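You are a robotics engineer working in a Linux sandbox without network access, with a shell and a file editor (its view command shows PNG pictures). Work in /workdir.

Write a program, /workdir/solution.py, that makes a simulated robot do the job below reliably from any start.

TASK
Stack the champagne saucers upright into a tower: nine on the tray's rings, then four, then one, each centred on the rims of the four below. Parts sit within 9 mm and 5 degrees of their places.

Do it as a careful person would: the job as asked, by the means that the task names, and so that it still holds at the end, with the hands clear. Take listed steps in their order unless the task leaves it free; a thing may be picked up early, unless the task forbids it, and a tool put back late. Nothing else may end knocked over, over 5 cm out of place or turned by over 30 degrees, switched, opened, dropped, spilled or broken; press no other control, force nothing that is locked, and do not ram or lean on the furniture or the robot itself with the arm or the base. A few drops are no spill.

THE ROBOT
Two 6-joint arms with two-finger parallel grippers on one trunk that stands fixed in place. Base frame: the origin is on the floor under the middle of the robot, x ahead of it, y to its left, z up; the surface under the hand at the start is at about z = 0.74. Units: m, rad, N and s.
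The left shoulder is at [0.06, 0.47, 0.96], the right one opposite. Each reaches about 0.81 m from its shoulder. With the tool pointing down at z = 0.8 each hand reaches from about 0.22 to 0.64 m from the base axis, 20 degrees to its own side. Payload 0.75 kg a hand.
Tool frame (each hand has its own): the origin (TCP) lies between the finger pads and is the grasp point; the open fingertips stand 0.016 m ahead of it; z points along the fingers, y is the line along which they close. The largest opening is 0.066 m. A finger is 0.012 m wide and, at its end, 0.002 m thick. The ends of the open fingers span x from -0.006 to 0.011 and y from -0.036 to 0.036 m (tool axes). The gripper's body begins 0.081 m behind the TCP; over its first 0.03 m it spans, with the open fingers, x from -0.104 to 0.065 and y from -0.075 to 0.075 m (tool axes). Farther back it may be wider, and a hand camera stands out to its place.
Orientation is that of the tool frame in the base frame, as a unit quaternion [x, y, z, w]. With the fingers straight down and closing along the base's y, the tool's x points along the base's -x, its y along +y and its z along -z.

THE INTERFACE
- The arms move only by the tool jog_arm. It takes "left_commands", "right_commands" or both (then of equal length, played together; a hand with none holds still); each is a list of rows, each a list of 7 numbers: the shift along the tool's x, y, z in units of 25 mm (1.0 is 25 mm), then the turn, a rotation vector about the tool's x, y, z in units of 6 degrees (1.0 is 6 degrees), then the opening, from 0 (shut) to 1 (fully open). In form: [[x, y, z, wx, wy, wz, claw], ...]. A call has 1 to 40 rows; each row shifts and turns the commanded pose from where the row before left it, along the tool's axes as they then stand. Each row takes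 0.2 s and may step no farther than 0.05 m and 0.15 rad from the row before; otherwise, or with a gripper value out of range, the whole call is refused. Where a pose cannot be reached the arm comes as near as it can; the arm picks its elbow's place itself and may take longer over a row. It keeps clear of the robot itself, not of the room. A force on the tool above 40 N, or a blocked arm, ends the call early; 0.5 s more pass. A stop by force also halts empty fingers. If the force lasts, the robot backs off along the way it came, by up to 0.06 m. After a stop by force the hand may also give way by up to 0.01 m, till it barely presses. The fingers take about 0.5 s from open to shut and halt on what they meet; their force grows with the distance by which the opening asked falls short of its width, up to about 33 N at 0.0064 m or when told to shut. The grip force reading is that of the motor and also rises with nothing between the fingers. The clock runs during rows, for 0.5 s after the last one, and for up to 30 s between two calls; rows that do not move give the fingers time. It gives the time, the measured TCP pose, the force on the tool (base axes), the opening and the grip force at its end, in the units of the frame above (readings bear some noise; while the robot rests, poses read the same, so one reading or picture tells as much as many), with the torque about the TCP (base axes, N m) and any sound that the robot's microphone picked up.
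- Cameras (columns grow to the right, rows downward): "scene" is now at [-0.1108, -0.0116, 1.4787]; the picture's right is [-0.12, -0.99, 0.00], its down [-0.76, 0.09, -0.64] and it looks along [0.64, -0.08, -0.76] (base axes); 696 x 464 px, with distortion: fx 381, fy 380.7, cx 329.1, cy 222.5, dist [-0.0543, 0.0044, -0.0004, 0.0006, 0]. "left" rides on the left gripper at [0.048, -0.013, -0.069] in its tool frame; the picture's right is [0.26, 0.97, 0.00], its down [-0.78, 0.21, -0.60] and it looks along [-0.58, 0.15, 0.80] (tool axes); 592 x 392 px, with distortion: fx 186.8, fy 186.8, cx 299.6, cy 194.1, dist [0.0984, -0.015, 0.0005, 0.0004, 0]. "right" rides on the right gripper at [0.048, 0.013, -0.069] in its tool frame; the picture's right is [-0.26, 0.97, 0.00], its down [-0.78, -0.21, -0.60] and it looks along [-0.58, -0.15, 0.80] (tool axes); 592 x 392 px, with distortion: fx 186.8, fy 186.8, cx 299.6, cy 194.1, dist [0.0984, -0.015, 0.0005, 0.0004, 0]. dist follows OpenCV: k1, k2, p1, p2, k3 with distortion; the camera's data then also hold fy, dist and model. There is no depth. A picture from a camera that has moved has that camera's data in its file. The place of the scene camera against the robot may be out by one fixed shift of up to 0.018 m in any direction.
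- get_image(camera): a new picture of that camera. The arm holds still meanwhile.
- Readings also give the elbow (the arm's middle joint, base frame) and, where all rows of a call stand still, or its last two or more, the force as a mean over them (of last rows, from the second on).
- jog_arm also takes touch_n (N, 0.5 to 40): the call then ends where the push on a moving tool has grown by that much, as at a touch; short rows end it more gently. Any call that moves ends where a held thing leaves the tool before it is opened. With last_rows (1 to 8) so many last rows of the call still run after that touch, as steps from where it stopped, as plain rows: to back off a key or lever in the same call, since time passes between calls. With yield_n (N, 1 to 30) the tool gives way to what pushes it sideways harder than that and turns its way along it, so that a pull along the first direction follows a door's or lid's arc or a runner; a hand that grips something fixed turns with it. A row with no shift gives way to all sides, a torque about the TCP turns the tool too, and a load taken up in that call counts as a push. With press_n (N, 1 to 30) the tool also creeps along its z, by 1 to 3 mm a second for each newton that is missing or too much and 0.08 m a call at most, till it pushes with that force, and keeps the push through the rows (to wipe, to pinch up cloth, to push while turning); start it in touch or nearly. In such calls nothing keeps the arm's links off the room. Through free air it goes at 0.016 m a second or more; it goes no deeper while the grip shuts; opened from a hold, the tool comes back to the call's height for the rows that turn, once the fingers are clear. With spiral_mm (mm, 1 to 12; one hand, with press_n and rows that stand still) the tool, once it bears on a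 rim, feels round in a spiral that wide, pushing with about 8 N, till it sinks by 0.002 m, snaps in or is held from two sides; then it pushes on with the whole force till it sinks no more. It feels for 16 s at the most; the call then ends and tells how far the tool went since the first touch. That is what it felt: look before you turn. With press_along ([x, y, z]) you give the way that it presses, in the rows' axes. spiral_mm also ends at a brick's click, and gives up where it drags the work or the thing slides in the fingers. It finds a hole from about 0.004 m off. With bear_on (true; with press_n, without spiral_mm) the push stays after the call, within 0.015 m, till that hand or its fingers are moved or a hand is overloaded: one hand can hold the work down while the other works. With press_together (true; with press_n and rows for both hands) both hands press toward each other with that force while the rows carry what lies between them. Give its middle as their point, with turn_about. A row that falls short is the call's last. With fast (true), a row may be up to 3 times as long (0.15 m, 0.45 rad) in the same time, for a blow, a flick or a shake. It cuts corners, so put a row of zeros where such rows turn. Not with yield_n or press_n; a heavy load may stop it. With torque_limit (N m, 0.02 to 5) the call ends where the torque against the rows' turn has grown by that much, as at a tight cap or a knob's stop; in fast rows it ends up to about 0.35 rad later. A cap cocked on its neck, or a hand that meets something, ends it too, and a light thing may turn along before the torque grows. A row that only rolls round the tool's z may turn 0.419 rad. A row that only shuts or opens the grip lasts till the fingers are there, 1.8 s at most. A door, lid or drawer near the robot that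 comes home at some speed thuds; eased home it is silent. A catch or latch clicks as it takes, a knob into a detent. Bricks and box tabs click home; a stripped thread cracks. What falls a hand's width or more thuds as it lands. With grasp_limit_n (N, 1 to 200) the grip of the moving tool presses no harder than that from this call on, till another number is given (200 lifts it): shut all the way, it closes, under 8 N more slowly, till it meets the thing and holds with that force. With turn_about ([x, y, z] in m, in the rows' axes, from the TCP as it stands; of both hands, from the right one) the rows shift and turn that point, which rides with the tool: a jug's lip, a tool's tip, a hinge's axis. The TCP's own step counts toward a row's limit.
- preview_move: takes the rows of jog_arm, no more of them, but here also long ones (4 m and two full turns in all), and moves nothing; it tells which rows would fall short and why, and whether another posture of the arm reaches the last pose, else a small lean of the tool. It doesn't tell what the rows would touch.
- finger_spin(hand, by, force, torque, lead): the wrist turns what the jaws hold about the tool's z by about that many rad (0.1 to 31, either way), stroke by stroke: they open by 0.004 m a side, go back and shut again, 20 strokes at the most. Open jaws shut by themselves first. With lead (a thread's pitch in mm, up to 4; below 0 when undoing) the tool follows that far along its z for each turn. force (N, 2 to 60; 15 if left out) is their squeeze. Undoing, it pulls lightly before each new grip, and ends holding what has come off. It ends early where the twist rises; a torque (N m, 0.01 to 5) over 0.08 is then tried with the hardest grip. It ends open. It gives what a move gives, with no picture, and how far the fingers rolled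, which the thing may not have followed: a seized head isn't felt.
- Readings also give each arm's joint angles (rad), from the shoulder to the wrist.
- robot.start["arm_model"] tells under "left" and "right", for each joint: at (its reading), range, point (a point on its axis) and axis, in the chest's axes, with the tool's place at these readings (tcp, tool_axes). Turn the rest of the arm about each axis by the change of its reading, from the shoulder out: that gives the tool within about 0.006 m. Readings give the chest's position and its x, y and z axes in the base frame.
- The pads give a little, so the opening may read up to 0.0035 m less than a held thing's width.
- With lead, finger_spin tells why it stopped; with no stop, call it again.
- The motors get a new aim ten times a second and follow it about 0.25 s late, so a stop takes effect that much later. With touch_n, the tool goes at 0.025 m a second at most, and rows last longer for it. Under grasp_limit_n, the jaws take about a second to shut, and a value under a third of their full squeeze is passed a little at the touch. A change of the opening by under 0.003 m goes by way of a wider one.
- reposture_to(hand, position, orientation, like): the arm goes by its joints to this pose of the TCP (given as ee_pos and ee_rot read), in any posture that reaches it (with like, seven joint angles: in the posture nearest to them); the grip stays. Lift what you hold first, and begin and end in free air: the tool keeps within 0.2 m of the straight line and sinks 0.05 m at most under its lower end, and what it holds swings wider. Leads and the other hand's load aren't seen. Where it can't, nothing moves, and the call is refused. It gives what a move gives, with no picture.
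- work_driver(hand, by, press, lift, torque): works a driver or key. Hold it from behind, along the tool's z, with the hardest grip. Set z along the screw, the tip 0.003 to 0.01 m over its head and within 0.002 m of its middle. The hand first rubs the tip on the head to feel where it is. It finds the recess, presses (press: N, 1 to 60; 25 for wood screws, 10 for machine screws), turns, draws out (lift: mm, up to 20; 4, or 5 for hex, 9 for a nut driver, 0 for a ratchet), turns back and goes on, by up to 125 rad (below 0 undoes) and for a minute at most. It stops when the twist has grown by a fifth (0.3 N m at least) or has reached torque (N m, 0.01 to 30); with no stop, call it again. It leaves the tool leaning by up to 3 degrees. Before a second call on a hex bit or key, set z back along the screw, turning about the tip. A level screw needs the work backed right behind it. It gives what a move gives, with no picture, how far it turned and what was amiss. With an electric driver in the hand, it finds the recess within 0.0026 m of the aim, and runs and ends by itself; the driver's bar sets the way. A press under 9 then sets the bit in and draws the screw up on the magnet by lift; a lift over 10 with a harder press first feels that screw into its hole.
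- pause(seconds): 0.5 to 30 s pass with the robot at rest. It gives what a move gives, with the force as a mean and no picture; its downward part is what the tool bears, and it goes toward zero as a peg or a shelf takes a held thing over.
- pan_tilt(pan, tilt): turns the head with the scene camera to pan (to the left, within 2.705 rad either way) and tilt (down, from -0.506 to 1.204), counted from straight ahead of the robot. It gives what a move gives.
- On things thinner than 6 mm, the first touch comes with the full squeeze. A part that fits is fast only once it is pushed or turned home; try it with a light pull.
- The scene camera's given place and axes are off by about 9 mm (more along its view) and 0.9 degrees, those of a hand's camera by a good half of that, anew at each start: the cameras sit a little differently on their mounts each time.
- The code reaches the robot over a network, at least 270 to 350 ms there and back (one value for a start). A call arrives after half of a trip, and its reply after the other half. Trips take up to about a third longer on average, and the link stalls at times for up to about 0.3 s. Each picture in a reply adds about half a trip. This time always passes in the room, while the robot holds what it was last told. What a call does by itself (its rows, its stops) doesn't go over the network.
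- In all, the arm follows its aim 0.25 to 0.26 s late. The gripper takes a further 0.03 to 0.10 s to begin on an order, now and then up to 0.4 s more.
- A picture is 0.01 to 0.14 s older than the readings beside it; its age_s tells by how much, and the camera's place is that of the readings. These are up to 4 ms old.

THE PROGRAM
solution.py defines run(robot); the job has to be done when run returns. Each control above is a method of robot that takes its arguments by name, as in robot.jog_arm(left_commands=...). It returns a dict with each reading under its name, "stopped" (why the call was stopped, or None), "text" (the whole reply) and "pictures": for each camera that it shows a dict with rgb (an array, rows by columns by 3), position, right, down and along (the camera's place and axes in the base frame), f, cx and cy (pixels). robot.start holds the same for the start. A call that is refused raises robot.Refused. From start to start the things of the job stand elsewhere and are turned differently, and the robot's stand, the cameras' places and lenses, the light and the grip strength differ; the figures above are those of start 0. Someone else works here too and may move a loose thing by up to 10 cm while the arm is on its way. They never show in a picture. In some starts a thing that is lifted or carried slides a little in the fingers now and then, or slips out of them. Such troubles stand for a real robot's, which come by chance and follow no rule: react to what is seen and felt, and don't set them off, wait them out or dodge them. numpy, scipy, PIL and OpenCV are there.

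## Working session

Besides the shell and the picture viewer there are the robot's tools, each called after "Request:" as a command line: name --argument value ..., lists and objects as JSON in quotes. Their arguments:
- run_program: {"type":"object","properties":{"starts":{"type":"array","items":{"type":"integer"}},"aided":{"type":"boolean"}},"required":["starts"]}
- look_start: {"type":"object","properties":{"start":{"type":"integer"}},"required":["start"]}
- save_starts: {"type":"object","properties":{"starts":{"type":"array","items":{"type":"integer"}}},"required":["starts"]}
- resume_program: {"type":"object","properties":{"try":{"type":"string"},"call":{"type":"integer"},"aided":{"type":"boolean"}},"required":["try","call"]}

Start 0 reads:
time_s: 0.0
left_ee_pos: [0.3308, 0.1239, 0.9944]
left_ee_rot: [0.002, 1.0, 0.009, -0.007]
left_contact_force: [0.5, -0.4, 0.6]
left_moment: [0.0, -0.02, -0.02]
left_width: 0.066
left_grasp_force: 0.0
left_joint angles: [0.908, 0.3, 0.0, 1.386, 0.002, 1.477, 0.902]
left_elbow: [0.15, 0.3552, 1.229]
right_ee_pos: [0.3569, -0.2168, 1.039]
right_ee_rot: [-0.002, 1.0, -0.007, -0.007]
right_contact_force: [-0.8, -0.2, -0.1]
right_moment: [0.01, 0.0, -0.02]
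right_width: 0.066
right_grasp_force: 0.1
right_joint angles: [0.707, 0.117, 0.0, 1.494, 0.0, 1.55, 0.703]
right_elbow: [0.1319, -0.409, 1.2509]
chest position: [0.0001, 0.0, 0.9601]
chest axes: [[1.0, 0.0, 0.0], [0.0, 1.0, 0.0], [0.0, 0.0, 1.0]]
head pan, tilt: [-0.12, 0.871]
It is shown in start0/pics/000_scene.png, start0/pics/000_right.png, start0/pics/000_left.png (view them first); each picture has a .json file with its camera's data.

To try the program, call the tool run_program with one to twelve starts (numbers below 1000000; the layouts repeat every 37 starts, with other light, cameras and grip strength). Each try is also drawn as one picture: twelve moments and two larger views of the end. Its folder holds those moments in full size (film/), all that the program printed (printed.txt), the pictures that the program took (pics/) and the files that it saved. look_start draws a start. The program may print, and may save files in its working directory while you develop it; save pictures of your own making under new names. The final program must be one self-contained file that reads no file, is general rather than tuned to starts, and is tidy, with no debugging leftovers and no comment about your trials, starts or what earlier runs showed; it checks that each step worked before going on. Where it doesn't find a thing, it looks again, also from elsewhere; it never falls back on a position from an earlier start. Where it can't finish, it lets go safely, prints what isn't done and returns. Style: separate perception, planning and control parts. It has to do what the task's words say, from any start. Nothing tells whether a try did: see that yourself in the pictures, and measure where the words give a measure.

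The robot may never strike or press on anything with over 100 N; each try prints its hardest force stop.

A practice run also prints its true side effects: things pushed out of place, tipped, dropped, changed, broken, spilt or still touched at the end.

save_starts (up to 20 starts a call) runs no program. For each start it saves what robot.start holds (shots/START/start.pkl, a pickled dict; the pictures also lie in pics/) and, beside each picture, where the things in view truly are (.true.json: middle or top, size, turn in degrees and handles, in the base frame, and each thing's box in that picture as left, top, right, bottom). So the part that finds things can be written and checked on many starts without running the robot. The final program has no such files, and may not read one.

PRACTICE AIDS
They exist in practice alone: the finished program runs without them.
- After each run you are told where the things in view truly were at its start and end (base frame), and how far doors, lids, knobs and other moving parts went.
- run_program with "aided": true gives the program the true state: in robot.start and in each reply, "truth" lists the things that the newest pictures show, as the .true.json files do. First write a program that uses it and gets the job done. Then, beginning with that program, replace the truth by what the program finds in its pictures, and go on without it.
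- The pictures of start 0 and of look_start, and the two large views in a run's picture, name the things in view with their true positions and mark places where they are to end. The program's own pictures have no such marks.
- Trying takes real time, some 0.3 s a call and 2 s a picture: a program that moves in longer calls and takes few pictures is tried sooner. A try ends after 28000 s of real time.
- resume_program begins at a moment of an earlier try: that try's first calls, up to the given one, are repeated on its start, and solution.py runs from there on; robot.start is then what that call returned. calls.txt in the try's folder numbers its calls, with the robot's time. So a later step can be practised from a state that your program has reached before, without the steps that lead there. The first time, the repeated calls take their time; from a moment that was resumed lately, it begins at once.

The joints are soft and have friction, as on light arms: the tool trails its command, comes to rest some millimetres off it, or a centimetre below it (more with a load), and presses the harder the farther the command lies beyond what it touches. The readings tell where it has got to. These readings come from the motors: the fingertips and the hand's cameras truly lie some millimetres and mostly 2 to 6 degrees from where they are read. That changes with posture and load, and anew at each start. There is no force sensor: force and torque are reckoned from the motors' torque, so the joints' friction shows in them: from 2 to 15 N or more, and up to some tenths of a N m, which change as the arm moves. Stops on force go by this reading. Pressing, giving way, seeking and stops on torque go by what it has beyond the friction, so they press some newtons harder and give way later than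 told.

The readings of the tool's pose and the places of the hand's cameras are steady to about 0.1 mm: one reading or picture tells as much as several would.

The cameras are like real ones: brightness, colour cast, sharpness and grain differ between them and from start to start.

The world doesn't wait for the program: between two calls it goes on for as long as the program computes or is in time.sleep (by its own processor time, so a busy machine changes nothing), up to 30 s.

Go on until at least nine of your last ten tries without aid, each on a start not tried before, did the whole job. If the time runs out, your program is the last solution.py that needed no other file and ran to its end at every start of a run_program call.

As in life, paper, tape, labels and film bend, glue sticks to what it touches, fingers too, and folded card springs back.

```bash
cd /workdir; ls -laR . | head -50; cat start0/pics/*.json; nproc; free -g; python3 -c "import cv2, scipy, numpy; print(cv2.__version__, scipy.__version__, numpy.__version__)"; python3 --version; pip list 2>/dev/null
```

```text
.:
total 16
drwxr-xr-x  4 agent agent 4096 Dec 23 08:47 .
drwxr-xr-x 22 root  root  4096 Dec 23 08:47 ..
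drwxr-xr-x  2 agent agent 4096 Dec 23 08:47 pics
drwxr-xr-x  3 agent agent 4096 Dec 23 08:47 start0

./pics:
total 8
drwxr-xr-x 2 agent agent 4096 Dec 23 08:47 .
drwxr-xr-x 4 agent agent 4096 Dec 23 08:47 ..

./start0:
total 12
drwxr-xr-x 3 agent agent 4096 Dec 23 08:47 .
drwxr-xr-x 4 agent agent 4096 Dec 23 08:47 ..
drwxr-xr-x 2 agent agent 4096 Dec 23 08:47 pics

./start0/pics:
total 1108
drwxr-xr-x 2 agent agent   4096 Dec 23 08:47 .
drwxr-xr-x 3 agent agent   4096 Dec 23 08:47 ..
-rw-r--r-- 1 agent agent    275 Jan  1  1970 000_left.json
-rw-r--r-- 1 agent agent 307367 Jan  1  1970 000_left.png
-rw-r--r-- 1 agent agent    278 Jan  1  1970 000_right.json
-rw-r--r-- 1 agent agent 311435 Jan  1  1970 000_right.png
-rw-r--r-- 1 agent agent    279 Jan  1  1970 000_scene.json
-rw-r--r-- 1 agent agent 485666 Jan  1  1970 000_scene.png
{"position": [0.2845, 0.1099, 1.0635], "right": [-0.2525, 0.9674, 0.0197], "down": [0.7848, 0.1928, 0.5889], "along": [0.5659, 0.1642, -0.8079], "f": 186.8, "cx": 299.6, "cy": 194.1, "fy": 186.8, "dist": [0.0984, -0.015, 0.0005, 0.0004, 0], "model": "radial", "age_s": 0.047}{"position": [0.3094, -0.2043, 1.1086], "right": [0.2529, 0.9673, -0.0164], "down": [0.7849, -0.1952, 0.5881], "along": [0.5656, -0.1616, -0.8087], "f": 186.8, "cx": 299.6, "cy": 194.1, "fy": 186.8, "dist": [0.0984, -0.015, 0.0005, 0.0004, 0], "model": "radial", "age_s": 0.034}{"position": [-0.1108, -0.0116, 1.4787], "right": [-0.1203, -0.9927, 0.0], "down": [-0.7591, 0.092, -0.6444], "along": [0.6397, -0.0775, -0.7647], "f": 381.0, "cx": 329.1, "cy": 222.5, "fy": 380.7, "dist": [-0.0543, 0.0044, -0.0004, 0.0006, 0], "model": "radial", "age_s": 0.052}2
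               total        used        free      shared  buff/cache   available
Mem:               3           0           3           0           0           3
Swap:              0           0           0
4.12.0 1.16.1 2.3.5
Python 3.13.15
```

View /workdir/start0/pics/000_scene.png

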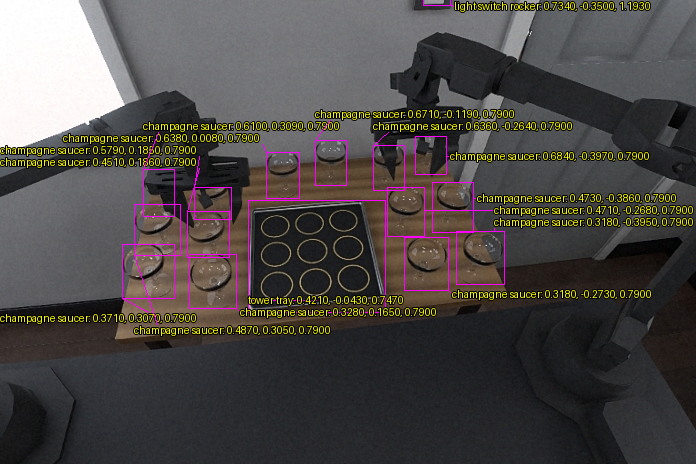

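View /workdir/start0/pics/000_right.png

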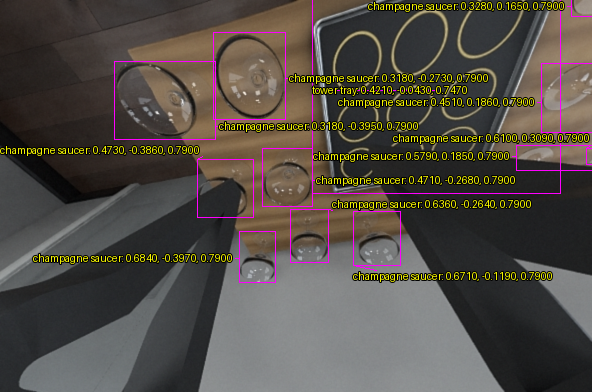

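View /workdir/start0/pics/000_left.png

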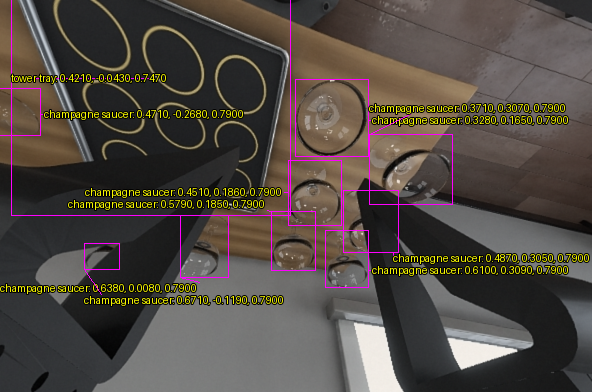

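Request:
save_starts --starts '[0,1,2,3,4,5,6,7,8,9,10,11,12,13,14,15,16,17,18,19]'

```text
shots/0: start.pkl, pics/000_scene.true.json, pics/000_right.true.json, pics/000_left.true.json
shots/1: start.pkl, pics/000_scene.true.json, pics/000_right.true.json, pics/000_left.true.json
shots/2: start.pkl, pics/000_scene.true.json, pics/000_right.true.json, pics/000_left.true.json
shots/3: start.pkl, pics/000_scene.true.json, pics/000_right.true.json, pics/000_left.true.json
shots/4: start.pkl, pics/000_scene.true.json, pics/000_right.true.json, pics/000_left.true.json
shots/5: start.pkl, pics/000_scene.true.json, pics/000_right.true.json, pics/000_left.true.json
shots/6: start.pkl, pics/000_scene.true.json, pics/000_right.true.json, pics/000_left.true.json
shots/7: start.pkl, pics/000_scene.true.json, pics/000_right.true.json, pics/000_left.true.json
shots/8: start.pkl, pics/000_scene.true.json, pics/000_right.true.json, pics/000_left.true.json
shots/9: start.pkl, pics/000_scene.true.json, pics/000_right.true.json, pics/000_left.true.json
shots/10: start.pkl, pics/000_scene.true.json, pics/000_right.true.json, pics/000_left.true.json
shots/11: start.pkl, pics/000_scene.true.json, pics/000_right.true.json, pics/000_left.true.json
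shots/12: start.pkl, pics/000_scene.true.json, pics/000_right.true.json, pics/000_left.true.json
shots/13: start.pkl, pics/000_scene.true.json, pics/000_right.true.json, pics/000_left.true.json
shots/14: start.pkl, pics/000_scene.true.json, pics/000_right.true.json, pics/000_left.true.json
shots/15: start.pkl, pics/000_scene.true.json, pics/000_right.true.json, pics/000_left.true.json
shots/16: start.pkl, pics/000_scene.true.json, pics/000_right.true.json, pics/000_left.true.json
shots/17: start.pkl, pics/000_scene.true.json, pics/000_right.true.json, pics/000_left.true.json
shots/18: start.pkl, pics/000_scene.true.json, pics/000_right.true.json, pics/000_left.true.json
shots/19: start.pkl, pics/000_scene.true.json, pics/000_right.true.json, pics/000_left.true.json
```

Request:
look_start --start 1

```text
time_s: 0.0
left_ee_pos: [0.3395, 0.2446, 1.0762]
left_ee_rot: [0.001, 1.0, 0.006, -0.008]
left_contact_force: [0.1, -0.3, -0.1]
left_moment: [0.02, 0.01, 0.01]
left_width: 0.0659
left_grasp_force: 0.2
left_joint angles: [0.679, 0.014, 0.0, 1.503, 0.0, 1.648, 0.677]
left_elbow: [0.11, 0.4301, 1.2589]
right_ee_pos: [0.333, -0.1164, 1.0362]
right_ee_rot: [-0.002, 1.0, -0.008, -0.006]
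right_contact_force: [-0.1, -0.5, -0.6]
right_moment: [-0.02, -0.01, -0.01]
right_width: 0.0659
right_grasp_force: 0.0
right_joint angles: [0.913, 0.321, 0.0, 1.216, 0.0, 1.625, 0.909]
right_elbow: [0.1521, -0.3499, 1.2259]
chest position: [-0.0001, 0.0001, 0.96]
chest axes: [[1.0, 0.0, 0.0], [0.0, 1.0, 0.0], [0.0, 0.0, 1.0]]
head pan, tilt: [-0.106, 0.925]
pictures: runs/002_start1/pics/000_scene.png, runs/002_start1/pics/000_right.png, runs/002_start1/pics/000_left.png
```

```bash
cd /workdir; cat shots/0/pics/000_scene.true.json; echo; python3 -c "
import pickle
d=pickle.load(open('shots/0/start.pkl','rb'))
for k,v in d.items():
    if k=='pictures':
        for c,p in v.items():
            print(c,{a:(b.shape if hasattr(b,'shape') else b) for a,b in p.items()})
    else: print(k,repr(v))
"; ls -R runs shots/0
```

```text
{"time_s": 0.0, "things": [{"name": "tower tray", "centre": [0.421, -0.043, 0.747], "size": [0.29, 0.29, 0.014], "yaw": -91.0, "tilt": 0, "foot_top_z": [0.74, 0.754], "box": [248, 200, 385, 312]}, {"name": "champagne saucer", "centre": [0.328, 0.165, 0.79], "size": [0.082, 0.08, 0.1], "yaw": -87.0, "tilt": 0, "foot_top_z": [0.74, 0.84], "box": [189, 254, 236, 308]}, {"name": "champagne saucer", "centre": [0.451, 0.186, 0.79], "size": [0.082, 0.08, 0.1], "yaw": -80.0, "tilt": 0, "foot_top_z": [0.74, 0.84], "box": [187, 211, 229, 257]}, {"name": "champagne saucer", "centre": [0.579, 0.185, 0.79], "size": [0.082, 0.08, 0.1], "yaw": -113.0, "tilt": 0, "foot_top_z": [0.74, 0.84], "box": [194, 187, 231, 219]}, {"name": "champagne saucer", "centre": [0.638, 0.008, 0.79], "size": [0.082, 0.08, 0.1], "yaw": 102.0, "tilt": 0, "foot_top_z": [0.74, 0.84], "box": [266, 152, 299, 198]}, {"name": "champagne saucer", "centre": [0.371, 0.307, 0.79], "size": [0.082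, 0.08, 0.1], "yaw": -60.0, "tilt": 0, "foot_top_z": [0.74, 0.84], "box": [122, 244, 174, 298]}, {"name": "champagne saucer", "centre": [0.487, 0.305, 0.79], "size": [0.082, 0.08, 0.1], "yaw": -98.0, "tilt": 0, "foot_top_z": [0.74, 0.84], "box": [134, 204, 180, 255]}, {"name": "champagne saucer", "centre": [0.61, 0.309, 0.79], "size": [0.082, 0.08, 0.1], "yaw": 85.0, "tilt": 0, "foot_top_z": [0.74, 0.84], "box": [143, 169, 174, 216]}, {"name": "champagne saucer", "centre": [0.318, -0.273, 0.79], "size": [0.082, 0.08, 0.1], "yaw": -87.0, "tilt": 0, "foot_top_z": [0.74, 0.84], "box": [404, 237, 448, 290]}, {"name": "champagne saucer", "centre": [0.471, -0.268, 0.79], "size": [0.082, 0.08, 0.1], "yaw": -101.0, "tilt": 0, "foot_top_z": [0.74, 0.84], "box": [387, 187, 424, 236]}, {"name": "champagne saucer", "centre": [0.636, -0.264, 0.79], "size": [0.082, 0.08, 0.1], "yaw": -98.0, "tilt": 0, "foot_top_z": [0.74, 0.84], "box": [373, 145, 404, 190]}, {"name": "champagne saucer", "centre": [0.671, -0.119, 0.79], "size": [0.082, 0.08, 0.1], "yaw": 131.0, "tilt": 0, "foot_top_z": [0.74, 0.84], "box": [315, 140, 346, 185]}, {"name": "champagne saucer", "centre": [0.318, -0.395, 0.79], "size": [0.082, 0.08, 0.1], "yaw": -86.0, "tilt": 0, "foot_top_z": [0.74, 0.84], "box": [456, 231, 504, 284]}, {"name": "champagne saucer", "centre": [0.473, -0.386, 0.79], "size": [0.082, 0.08, 0.1], "yaw": -94.0, "tilt": 0, "foot_top_z": [0.74, 0.84], "box": [432, 182, 473, 232]}, {"name": "champagne saucer", "centre": [0.684, -0.397, 0.79], "size": [0.082, 0.08, 0.1], "yaw": -92.0, "tilt": 0, "foot_top_z": [0.74, 0.84], "box": [415, 136, 446, 174]}, {"name": "light switch rocker", "centre": [0.734, -0.35, 1.193], "handles": [[0.734, -0.35, 1.173]], "moves": "turns", "axis": [0.0, -1.0, 0.0], "pivot":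 [0.735, -0.35, 1.193], "now": 7.0, "shut_open": [-7.0, 7.0], "box": [423, -26, 450, 5]}]}
stopped None
text 'time_s: 0.0\nleft_ee_pos: [0.3308, 0.1239, 0.9944]\nleft_ee_rot: [0.002, 1.0, 0.009, -0.007]\nleft_contact_force: [0.5, -0.4, 0.6]\nleft_moment: [0.0, -0.02, -0.02]\nleft_width: 0.066\nleft_grasp_force: 0.0\nleft_joint angles: [0.908, 0.3, 0.0, 1.386, 0.002, 1.477, 0.902]\nleft_elbow: [0.15, 0.3552, 1.229]\nright_ee_pos: [0.3569, -0.2168, 1.039]\nright_ee_rot: [-0.002, 1.0, -0.007, -0.007]\nright_contact_force: [-0.8, -0.2, -0.1]\nright_moment: [0.01, 0.0, -0.02]\nright_width: 0.066\nright_grasp_force: 0.1\nright_joint angles: [0.707, 0.117, 0.0, 1.494, 0.0, 1.55, 0.703]\nright_elbow: [0.1319, -0.409, 1.2509]\nchest position: [0.0001, 0.0, 0.9601]\nchest axes: [[1.0, 0.0, 0.0], [0.0, 1.0, 0.0], [0.0, 0.0, 1.0]]\nhead pan, tilt: [-0.12, 0.871]'
time_s 0.0
left_ee_pos [0.3308, 0.1239, 0.9944]
left_ee_rot [0.002, 1.0, 0.009, -0.007]
left_contact_force [0.5, -0.4, 0.6]
left_moment [0.0, -0.02, -0.02]
left_width 0.066
left_grasp_force 0.0
left_joint angles [0.908, 0.3, 0.0, 1.386, 0.002, 1.477, 0.902]
left_elbow [0.15, 0.3552, 1.229]
right_ee_pos [0.3569, -0.2168, 1.039]
right_ee_rot [-0.002, 1.0, -0.007, -0.007]
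right_contact_force [-0.8, -0.2, -0.1]
right_moment [0.01, 0.0, -0.02]
right_width 0.066
right_grasp_force 0.1
right_joint angles [0.707, 0.117, 0.0, 1.494, 0.0, 1.55, 0.703]
right_elbow [0.1319, -0.409, 1.2509]
chest position [0.0001, 0.0, 0.9601]
chest axes [[1.0, 0.0, 0.0], [0.0, 1.0, 0.0], [0.0, 0.0, 1.0]]
head pan, tilt [-0.12, 0.871]
scene {'position': (3,), 'right': (3,), 'down': (3,), 'along': (3,), 'f': 381.0, 'cx': 329.1, 'cy': 222.5, 'fy': 380.7, 'dist': (5,), 'model': 'radial', 'age_s': 0.052, 'rgb': (464, 696, 3)}
right {'position': (3,), 'right': (3,), 'down': (3,), 'along': (3,), 'f': 186.8, 'cx': 299.6, 'cy': 194.1, 'fy': 186.8, 'dist': (5,), 'model': 'radial', 'age_s': 0.034, 'rgb': (392, 592, 3)}
left {'position': (3,), 'right': (3,), 'down': (3,), 'along': (3,), 'f': 186.8, 'cx': 299.6, 'cy': 194.1, 'fy': 186.8, 'dist': (5,), 'model': 'radial', 'age_s': 0.047, 'rgb': (392, 592, 3)}
arm_model {'left': {'at': [0.90687, 0.30055, 0.0, 1.38614, 0.00087, 1.4769, 0.90251], 'range': [[-3.05433, 3.05433], [-1.81514, 1.22173], [0.0, 0.0], [0.03491, 3.10669], [-3.05433, 3.05433], [-1.8326, 2.19911], [-3.05433, 3.05433]], 'point': [[0.06, 0.47, -0.048], [0.06, 0.47, 0.0], [0.06, 0.47, 0.0], [0.1498, 0.3552, 0.2689], [0.2722, 0.1988, 0.2458], [0.3334, 0.1206, 0.2342], [0.3319, 0.1223, 0.1295]], 'axis': [[0.0, 0.0, -1.0], [0.7875, 0.6163, 0.0], [0.0, 0.0, 0.0], [0.7875, 0.6163, 0.0], [-0.6121, 0.7822, 0.1157], [0.7875, 0.6164, -0.0009], [0.0143, -0.0168, 0.9998]], 'slides': [False, False, False, False, False, False, False], 'tcp': [0.3307, 0.1239, 0.0345], 'tool_axes': [[-0.9999, 0.0033, 0.0135], [0.0035, 0.9999, 0.0167], [-0.0135, 0.0168, -0.9998]]}, 'right': {'at': [0.70651, 0.11746, 0.0, 1.49453, -0.0007, 1.5495, 0.70267], 'range': [[-3.05433, 3.05433], [-1.81514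, 1.22173], [0.0, 0.0], [0.03491, 3.10669], [-3.05433, 3.05433], [-1.8326, 2.19911], [-3.05433, 3.05433]], 'point': [[0.06, -0.47, -0.048], [0.06, -0.47, 0.0], [0.06, -0.47, 0.0], [0.1317, -0.4088, 0.291], [0.2837, -0.2791, 0.2827], [0.3597, -0.2142, 0.2786], [0.3582, -0.2156, 0.1739]], 'axis': [[0.0, 0.0, 1.0], [-0.6491, 0.7607, 0.0], [0.0, 0.0, 0.0], [-0.6491, 0.7607, 0.0], [0.76, 0.6486, -0.0411], [-0.6492, 0.7607, -0.0008], [-0.0146, -0.0135, -0.9998]], 'slides': [False, False, False, False, False, False, False], 'tcp': [0.3569, -0.2169, 0.0789], 'tool_axes': [[-0.9999, -0.0029, 0.0139], [-0.0031, 0.9999, -0.0134], [-0.0138, -0.0135, -0.9998]]}}
runs:
002_start1

runs/002_start1:
pics

runs/002_start1/pics:
000_left.json
000_left.png
000_right.json
000_right.png
000_scene.json
000_scene.png

shots/0:
pics
start.pkl

shots/0/pics:
000_left.json
000_left.png
000_left.true.json
000_right.json
000_right.png
000_right.true.json
000_scene.json
000_scene.png
000_scene.true.json
```

View /workdir/runs/002_start1/pics/000_scene.png

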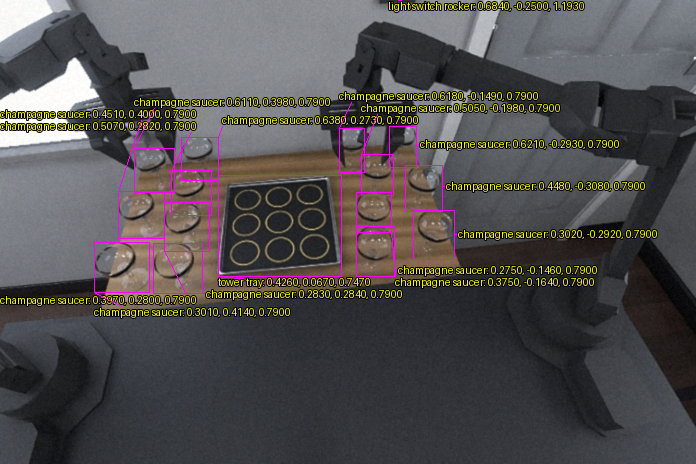

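View /workdir/shots/0/pics/000_scene.png

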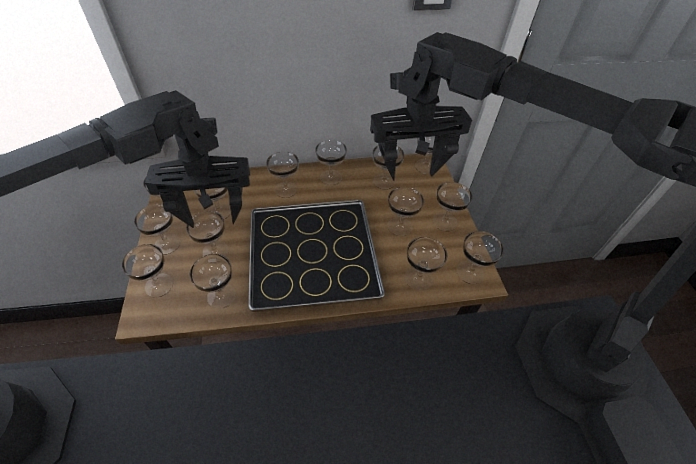

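```bash
cd /workdir; mkdir -p tmp; python3 -c "
import cv2, json, numpy as np
im=cv2.imread('shots/0/pics/000_scene.png')
cv2.imwrite('tmp/a.png',cv2.resize(im[120:350,100:520],None,fx=3.5,fy=3.5,interpolation=cv2.INTER_CUBIC))
im=cv2.imread('shots/0/pics/000_left.png')
cv2.imwrite('tmp/b.png',cv2.resize(im,None,fx=2.5,fy=2.5,interpolation=cv2.INTER_CUBIC))
for s in range(20):
    T={}
    for c in ['scene','left','right']:
        for t in json.load(open(f'shots/{s}/pics/000_{c}.true.json'))['things']:
            T[(t['name'],tuple(t['centre']))]=t
    g=[t for t in T.values() if 'saucer' in t['name']]
    tr=[t for t in T.values() if 'tray' in t['name']][0]
    P=np.array([t['centre'][:2] for t in g])
    D=np.linalg.norm(P[:,None]-P[None],axis=2)+np.eye(len(P))
    print(s,len(g),tr['centre'],tr['size'],tr['yaw'],set(tuple(t['size']) for t in g),g[0]['foot_top_z'],'x',P[:,0].min(),P[:,0].max(),'y',P[:,1].min(),P[:,1].max(),'mind %.3f'%D.min(),[ (t['name'],t['centre']) for t in T.values() if 'saucer' not in t['name'] and 'tray' not in t['name']])
"
```

```text
0 14 [0.421, -0.043, 0.747] [0.29, 0.29, 0.014] -91.0 {(0.082, 0.08, 0.1)} [0.74, 0.84] x 0.318 0.684 y -0.397 0.309 mind 0.116 [('light switch rocker', [0.734, -0.35, 1.193])]
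1 14 [0.426, 0.067, 0.747] [0.29, 0.29, 0.014] -91.0 {(0.082, 0.08, 0.1)} [0.74, 0.84] x 0.275 0.638 y -0.308 0.414 mind 0.102 [('light switch rocker', [0.684, -0.25, 1.193])]
2 14 [0.408, 0.012, 0.747] [0.29, 0.29, 0.014] -92.0 {(0.082, 0.08, 0.1)} [0.74, 0.84] x 0.271 0.64 y -0.352 0.362 mind 0.108 [('light switch rocker', [0.684, -0.3, 1.193])]
3 14 [0.447, -0.046, 0.747] [0.29, 0.29, 0.014] -86.0 {(0.082, 0.08, 0.1)} [0.74, 0.84] x 0.272 0.656 y -0.414 0.304 mind 0.107 [('light switch rocker', [0.684, -0.35, 1.193])]
4 14 [0.47, -0.04, 0.747] [0.29, 0.29, 0.014] -90.0 {(0.082, 0.08, 0.1)} [0.74, 0.84] x 0.334 0.69 y -0.408 0.316 mind 0.109 []
5 14 [0.434, -0.031, 0.747] [0.29, 0.29, 0.014] -91.0 {(0.082, 0.08, 0.1)} [0.74, 0.84] x 0.325 0.683 y -0.417 0.35 mind 0.108 [('light switch rocker', [0.734, -0.35, 1.193])]
6 14 [0.404, 0.044, 0.747] [0.29, 0.29, 0.014] -91.0 {(0.082, 0.08, 0.1)} [0.74, 0.84] x 0.281 0.657 y -0.32 0.419 mind 0.104 []
7 14 [0.4, 0.024, 0.747] [0.29, 0.29, 0.014] -87.0 {(0.082, 0.08, 0.1)} [0.74, 0.84] x 0.282 0.638 y -0.348 0.36 mind 0.104 [('light switch rocker', [0.684, -0.3, 1.193])]
8 14 [0.396, -0.047, 0.747] [0.29, 0.29, 0.014] -90.0 {(0.082, 0.08, 0.1)} [0.74, 0.84] x 0.273 0.645 y -0.394 0.335 mind 0.103 [('light switch rocker', [0.684, -0.35, 1.193])]
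9 14 [0.452, -0.034, 0.747] [0.29, 0.29, 0.014] -91.0 {(0.082, 0.08, 0.1)} [0.74, 0.84] x 0.331 0.699 y -0.395 0.312 mind 0.102 []
10 14 [0.532, 0.024, 0.747] [0.29, 0.29, 0.014] -92.0 {(0.082, 0.08, 0.1)} [0.74, 0.84] x 0.27 0.609 y -0.342 0.377 mind 0.115 []
11 14 [0.343, 0.019, 0.747] [0.29, 0.29, 0.014] -94.0 {(0.082, 0.08, 0.1)} [0.74, 0.84] x 0.234 0.589 y -0.351 0.377 mind 0.105 [('light switch rocker', [0.634, -0.3, 1.193])]
12 14 [0.398, -0.022, 0.747] [0.29, 0.29, 0.014] -91.0 {(0.082, 0.08, 0.1)} [0.74, 0.84] x 0.261 0.642 y -0.385 0.343 mind 0.106 [('light switch rocker', [0.684, -0.35, 1.193])]
13 14 [0.396, 0.019, 0.747] [0.29, 0.29, 0.014] -89.0 {(0.082, 0.08, 0.1)} [0.74, 0.84] x 0.266 0.64 y -0.358 0.339 mind 0.105 []
14 14 [0.42, 0.01, 0.747] [0.29, 0.29, 0.014] -90.0 {(0.082, 0.08, 0.1)} [0.74, 0.84] x 0.271 0.64 y -0.322 0.378 mind 0.101 [('light switch rocker', [0.684, -0.3, 1.193])]
15 14 [0.41, 0.049, 0.747] [0.29, 0.29, 0.014] -88.0 {(0.082, 0.08, 0.1)} [0.74, 0.84] x 0.274 0.633 y -0.315 0.409 mind 0.106 []
16 14 [0.396, -0.098, 0.747] [0.29, 0.29, 0.014] 1.0 {(0.082, 0.08, 0.1)} [0.74, 0.84] x 0.27 0.635 y -0.443 0.297 mind 0.114 []
17 14 [0.419, -0.104, 0.747] [0.29, 0.29, 0.014] -90.0 {(0.082, 0.08, 0.1)} [0.74, 0.84] x 0.269 0.65 y -0.459 0.294 mind 0.104 [('light switch rocker', [0.684, -0.4, 1.193])]
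18 14 [0.398, -0.035, 0.747] [0.29, 0.29, 0.014] -87.0 {(0.082, 0.08, 0.1)} [0.74, 0.84] x 0.269 0.66 y -0.417 0.309 mind 0.115 [('light switch rocker', [0.684, -0.35, 1.193])]
19 14 [0.41, -0.041, 0.747] [0.29, 0.29, 0.014] -93.0 {(0.082, 0.08, 0.1)} [0.74, 0.84] x 0.275 0.629 y -0.418 0.322 mind 0.108 [('light switch rocker', [0.684, -0.35, 1.193])]
```

View /workdir/tmp/a.png

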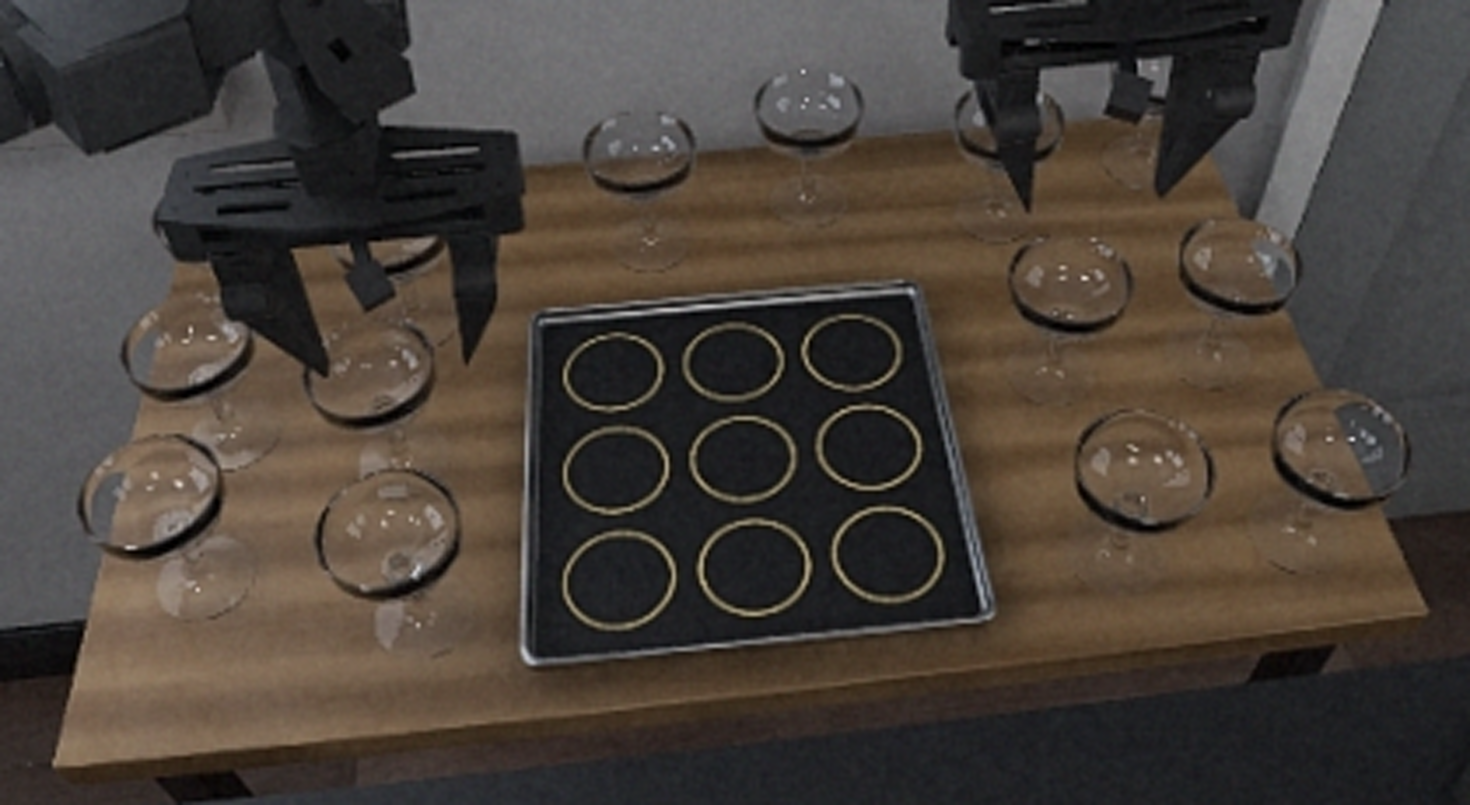

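View /workdir/tmp/b.png

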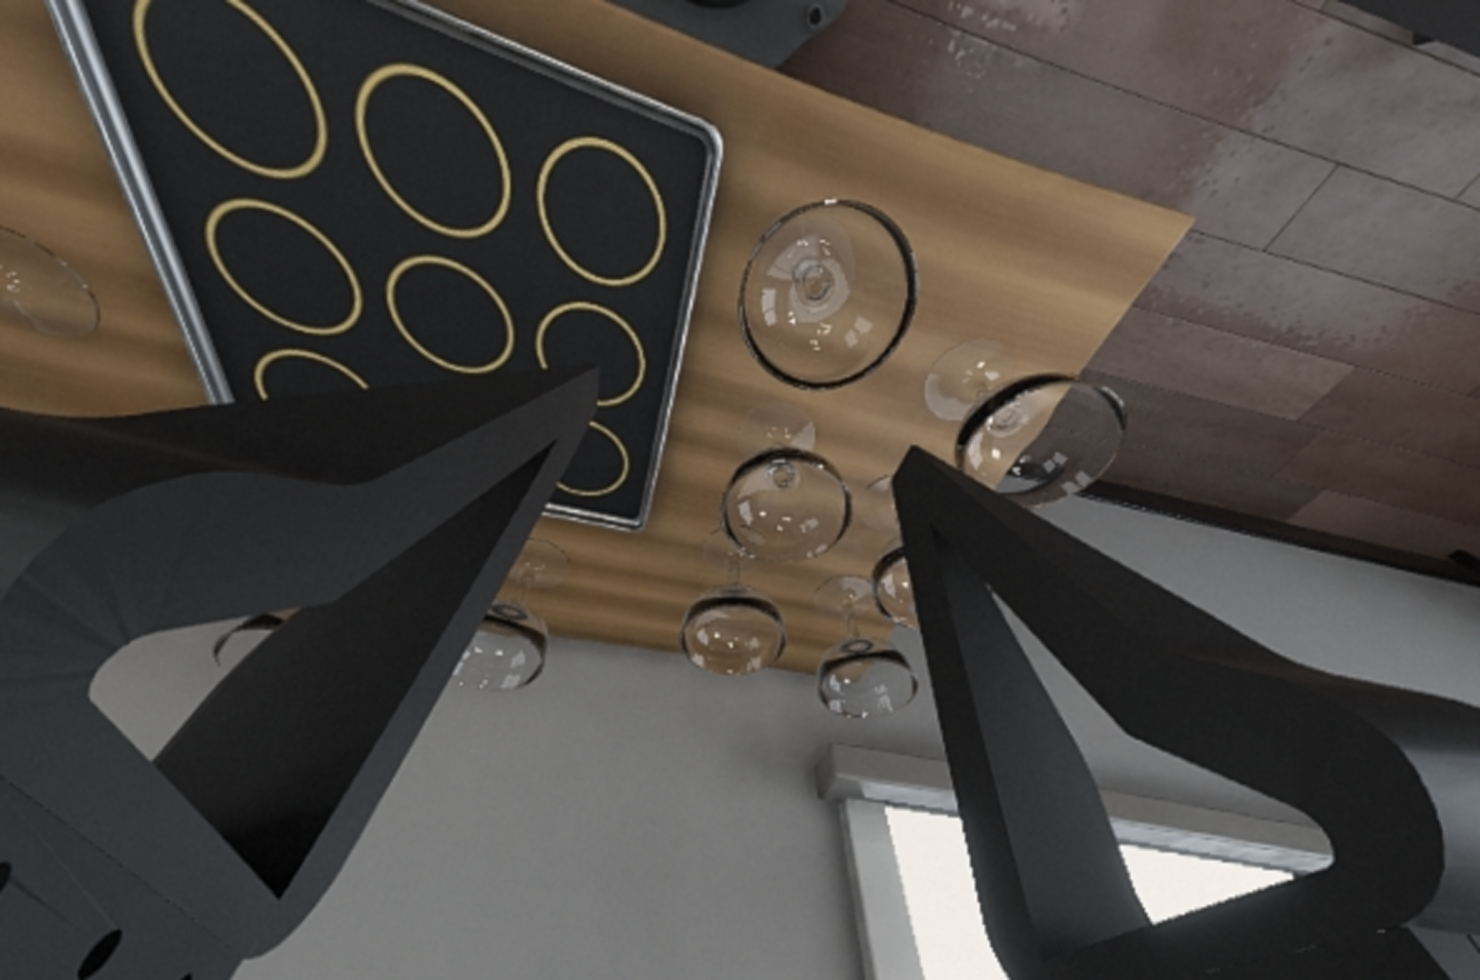

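Request:
save_starts --starts '[20,21,22,23,24,25,26,27,28,29,30,31,32,33,34,35,36,37,38,39]'

```text
shots/20: start.pkl, pics/000_scene.true.json, pics/000_right.true.json, pics/000_left.true.json
shots/21: start.pkl, pics/000_scene.true.json, pics/000_right.true.json, pics/000_left.true.json
shots/22: start.pkl, pics/000_scene.true.json, pics/000_right.true.json, pics/000_left.true.json
shots/23: start.pkl, pics/000_scene.true.json, pics/000_right.true.json, pics/000_left.true.json
shots/24: start.pkl, pics/000_scene.true.json, pics/000_right.true.json, pics/000_left.true.json
shots/25: start.pkl, pics/000_scene.true.json, pics/000_right.true.json, pics/000_left.true.json
shots/26: start.pkl, pics/000_scene.true.json, pics/000_right.true.json, pics/000_left.true.json
shots/27: start.pkl, pics/000_scene.true.json, pics/000_right.true.json, pics/000_left.true.json
shots/28: start.pkl, pics/000_scene.true.json, pics/000_right.true.json, pics/000_left.true.json
shots/29: start.pkl, pics/000_scene.true.json, pics/000_right.true.json, pics/000_left.true.json
shots/30: start.pkl, pics/000_scene.true.json, pics/000_right.true.json, pics/000_left.true.json
shots/31: start.pkl, pics/000_scene.true.json, pics/000_right.true.json, pics/000_left.true.json
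shots/32: start.pkl, pics/000_scene.true.json, pics/000_right.true.json, pics/000_left.true.json
shots/33: start.pkl, pics/000_scene.true.json, pics/000_right.true.json, pics/000_left.true.json
shots/34: start.pkl, pics/000_scene.true.json, pics/000_right.true.json, pics/000_left.true.json
shots/35: start.pkl, pics/000_scene.true.json, pics/000_right.true.json, pics/000_left.true.json
shots/36: start.pkl, pics/000_scene.true.json, pics/000_right.true.json, pics/000_left.true.json
shots/37: start.pkl, pics/000_scene.true.json, pics/000_right.true.json, pics/000_left.true.json
shots/38: start.pkl, pics/000_scene.true.json, pics/000_right.true.json, pics/000_left.true.json
shots/39: start.pkl, pics/000_scene.true.json, pics/000_right.true.json, pics/000_left.true.json
```

```bash
cd /workdir; python3 -c "
import cv2, json, numpy as np
ims=[cv2.resize(cv2.imread(f'shots/{s}/pics/000_scene.png'),None,fx=0.6,fy=0.6,interpolation=cv2.INTER_AREA) for s in range(40)]
for k in range(2):
    cv2.imwrite(f'tmp/m{k}.png',np.vstack([np.hstack(ims[k*20+r*4:k*20+r*4+4]) for r in range(5)]))
L=[]
for s in range(40):
    T={}
    for c in ['scene','left','right']:
        for t in json.load(open(f'shots/{s}/pics/000_{c}.true.json'))['things']:
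            T[(t['name'],tuple(t['centre']))]=t
    g=[t for t in T.values() if 'saucer' in t['name']]
    tr=[t for t in T.values() if 'tray' in t['name']][0]
    P=np.array([t['centre'][:2] for t in g])
    D=np.linalg.norm(P[:,None]-P[None],axis=2)+np.eye(len(P))
    if s>=20: print(s,len(g),tr['centre'],tr['size'],tr['yaw'],set(tuple(t['size']) for t in g),g[0]['foot_top_z'],'x',P[:,0].min(),P[:,0].max(),'y',P[:,1].min(),P[:,1].max(),'mind %.3f'%D.min(),[ (t['name'],t['centre']) for t in T.values() if 'saucer' not in t['name'] and 'tray' not in t['name']])
    im=np.full((260,330,3),255,np.uint8)
    f=lambda x,y:(int(165-y*300),int(250-x*300))
    for p in P: cv2.circle(im,f(*p),12,(0,0,0),1)
    a=np.radians(tr['yaw']);c=np.array(tr['centre'][:2])
    R=np.array([[np.cos(a),-np.sin(a)],[np.sin(a),np.cos(a)]])
    cv2.polylines(im,[np.array([f(*(c+R@np.array(q)*0.145)) for q in [(1,1),(1,-1),(-1,-1),(-1,1)]])],True,(0,0,255))
    cv2.circle(im,f(0.06,0.47),4,(255,0,0),-1);cv2.circle(im,f(0.06,-0.47),4,(255,0,0),-1)
    cv2.putText(im,str(s),(5,20),0,0.6,(0,0,0));cv2.rectangle(im,(0,0),(329,259),(128,128,128))
    L.append(im)
cv2.imwrite('tmp/lay.png',np.vstack([np.hstack(L[r*6:r*6+6]) for r in range(6)]))
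"
```

```text
20 14 [0.418, -0.131, 0.747] [0.29, 0.29, 0.014] -87.0 {(0.082, 0.08, 0.1)} [0.74, 0.84] x 0.268 0.658 y -0.499 0.216 mind 0.111 []
21 14 [0.426, -0.123, 0.747] [0.29, 0.29, 0.014] -90.0 {(0.082, 0.08, 0.1)} [0.74, 0.84] x 0.318 0.686 y -0.488 0.24 mind 0.113 [('light switch rocker', [0.734, -0.45, 1.193])]
22 14 [0.42, -0.04, 0.747] [0.29, 0.29, 0.014] -90.0 {(0.082, 0.08, 0.1)} [0.74, 0.84] x 0.278 0.636 y -0.403 0.313 mind 0.106 [('light switch rocker', [0.684, -0.35, 1.193])]
23 14 [0.386, -0.047, 0.747] [0.29, 0.29, 0.014] -93.0 {(0.082, 0.08, 0.1)} [0.74, 0.84] x 0.27 0.631 y -0.408 0.321 mind 0.109 []
24 14 [0.473, 0.004, 0.747] [0.29, 0.29, 0.014] -90.0 {(0.082, 0.08, 0.1)} [0.74, 0.84] x 0.331 0.692 y -0.34 0.353 mind 0.104 []
25 14 [0.403, -0.092, 0.747] [0.29, 0.29, 0.014] -88.0 {(0.082, 0.08, 0.1)} [0.74, 0.84] x 0.272 0.644 y -0.446 0.261 mind 0.107 [('light switch rocker', [0.684, -0.4, 1.193])]
26 14 [0.415, -0.039, 0.747] [0.29, 0.29, 0.014] -90.0 {(0.082, 0.08, 0.1)} [0.74, 0.84] x 0.273 0.659 y -0.4 0.323 mind 0.109 [('light switch rocker', [0.684, -0.35, 1.193])]
27 14 [0.398, -0.093, 0.747] [0.29, 0.29, 0.014] -94.0 {(0.082, 0.08, 0.1)} [0.74, 0.84] x 0.276 0.631 y -0.465 0.264 mind 0.105 [('light switch rocker', [0.684, -0.4, 1.193])]
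28 14 [0.382, -0.073, 0.747] [0.29, 0.29, 0.014] -179.0 {(0.082, 0.08, 0.1)} [0.74, 0.84] x 0.258 0.616 y -0.433 0.25 mind 0.102 [('light switch rocker', [0.684, -0.4, 1.193])]
29 14 [0.443, 0.004, 0.747] [0.29, 0.29, 0.014] -88.0 {(0.082, 0.08, 0.1)} [0.74, 0.84] x 0.329 0.694 y -0.366 0.35 mind 0.108 []
30 14 [0.42, -0.09, 0.747] [0.29, 0.29, 0.014] -90.0 {(0.082, 0.08, 0.1)} [0.74, 0.84] x 0.27 0.659 y -0.429 0.271 mind 0.102 []
31 14 [0.466, -0.054, 0.747] [0.29, 0.29, 0.014] -90.0 {(0.082, 0.08, 0.1)} [0.74, 0.84] x 0.332 0.685 y -0.399 0.327 mind 0.115 [('light switch rocker', [0.734, -0.35, 1.193])]
32 14 [0.391, -0.037, 0.747] [0.29, 0.29, 0.014] -86.0 {(0.082, 0.08, 0.1)} [0.74, 0.84] x 0.278 0.651 y -0.39 0.308 mind 0.097 [('light switch rocker', [0.684, -0.35, 1.193])]
33 14 [0.323, -0.143, 0.747] [0.29, 0.29, 0.014] -179.0 {(0.082, 0.08, 0.1)} [0.74, 0.84] x 0.23 0.598 y -0.479 0.209 mind 0.103 [('light switch rocker', [0.634, -0.45, 1.193])]
34 14 [0.468, -0.124, 0.747] [0.29, 0.29, 0.014] -91.0 {(0.082, 0.08, 0.1)} [0.74, 0.84] x 0.312 0.681 y -0.5 0.216 mind 0.109 []
35 14 [0.406, -0.049, 0.747] [0.29, 0.29, 0.014] -93.0 {(0.082, 0.08, 0.1)} [0.74, 0.84] x 0.27 0.629 y -0.403 0.334 mind 0.107 [('light switch rocker', [0.684, -0.35, 1.193])]
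36 14 [0.446, -0.031, 0.747] [0.29, 0.29, 0.014] -87.0 {(0.082, 0.08, 0.1)} [0.74, 0.84] x 0.33 0.687 y -0.389 0.307 mind 0.112 [('light switch rocker', [0.734, -0.35, 1.193])]
37 14 [0.421, -0.043, 0.747] [0.29, 0.29, 0.014] -91.0 {(0.082, 0.08, 0.1)} [0.74, 0.84] x 0.318 0.684 y -0.397 0.309 mind 0.116 [('light switch rocker', [0.734, -0.35, 1.193])]
38 14 [0.426, 0.067, 0.747] [0.29, 0.29, 0.014] -91.0 {(0.082, 0.08, 0.1)} [0.74, 0.84] x 0.275 0.638 y -0.308 0.414 mind 0.101 [('light switch rocker', [0.684, -0.25, 1.193])]
39 14 [0.408, 0.012, 0.747] [0.29, 0.29, 0.014] -92.0 {(0.082, 0.08, 0.1)} [0.74, 0.84] x 0.271 0.64 y -0.352 0.362 mind 0.108 []
```

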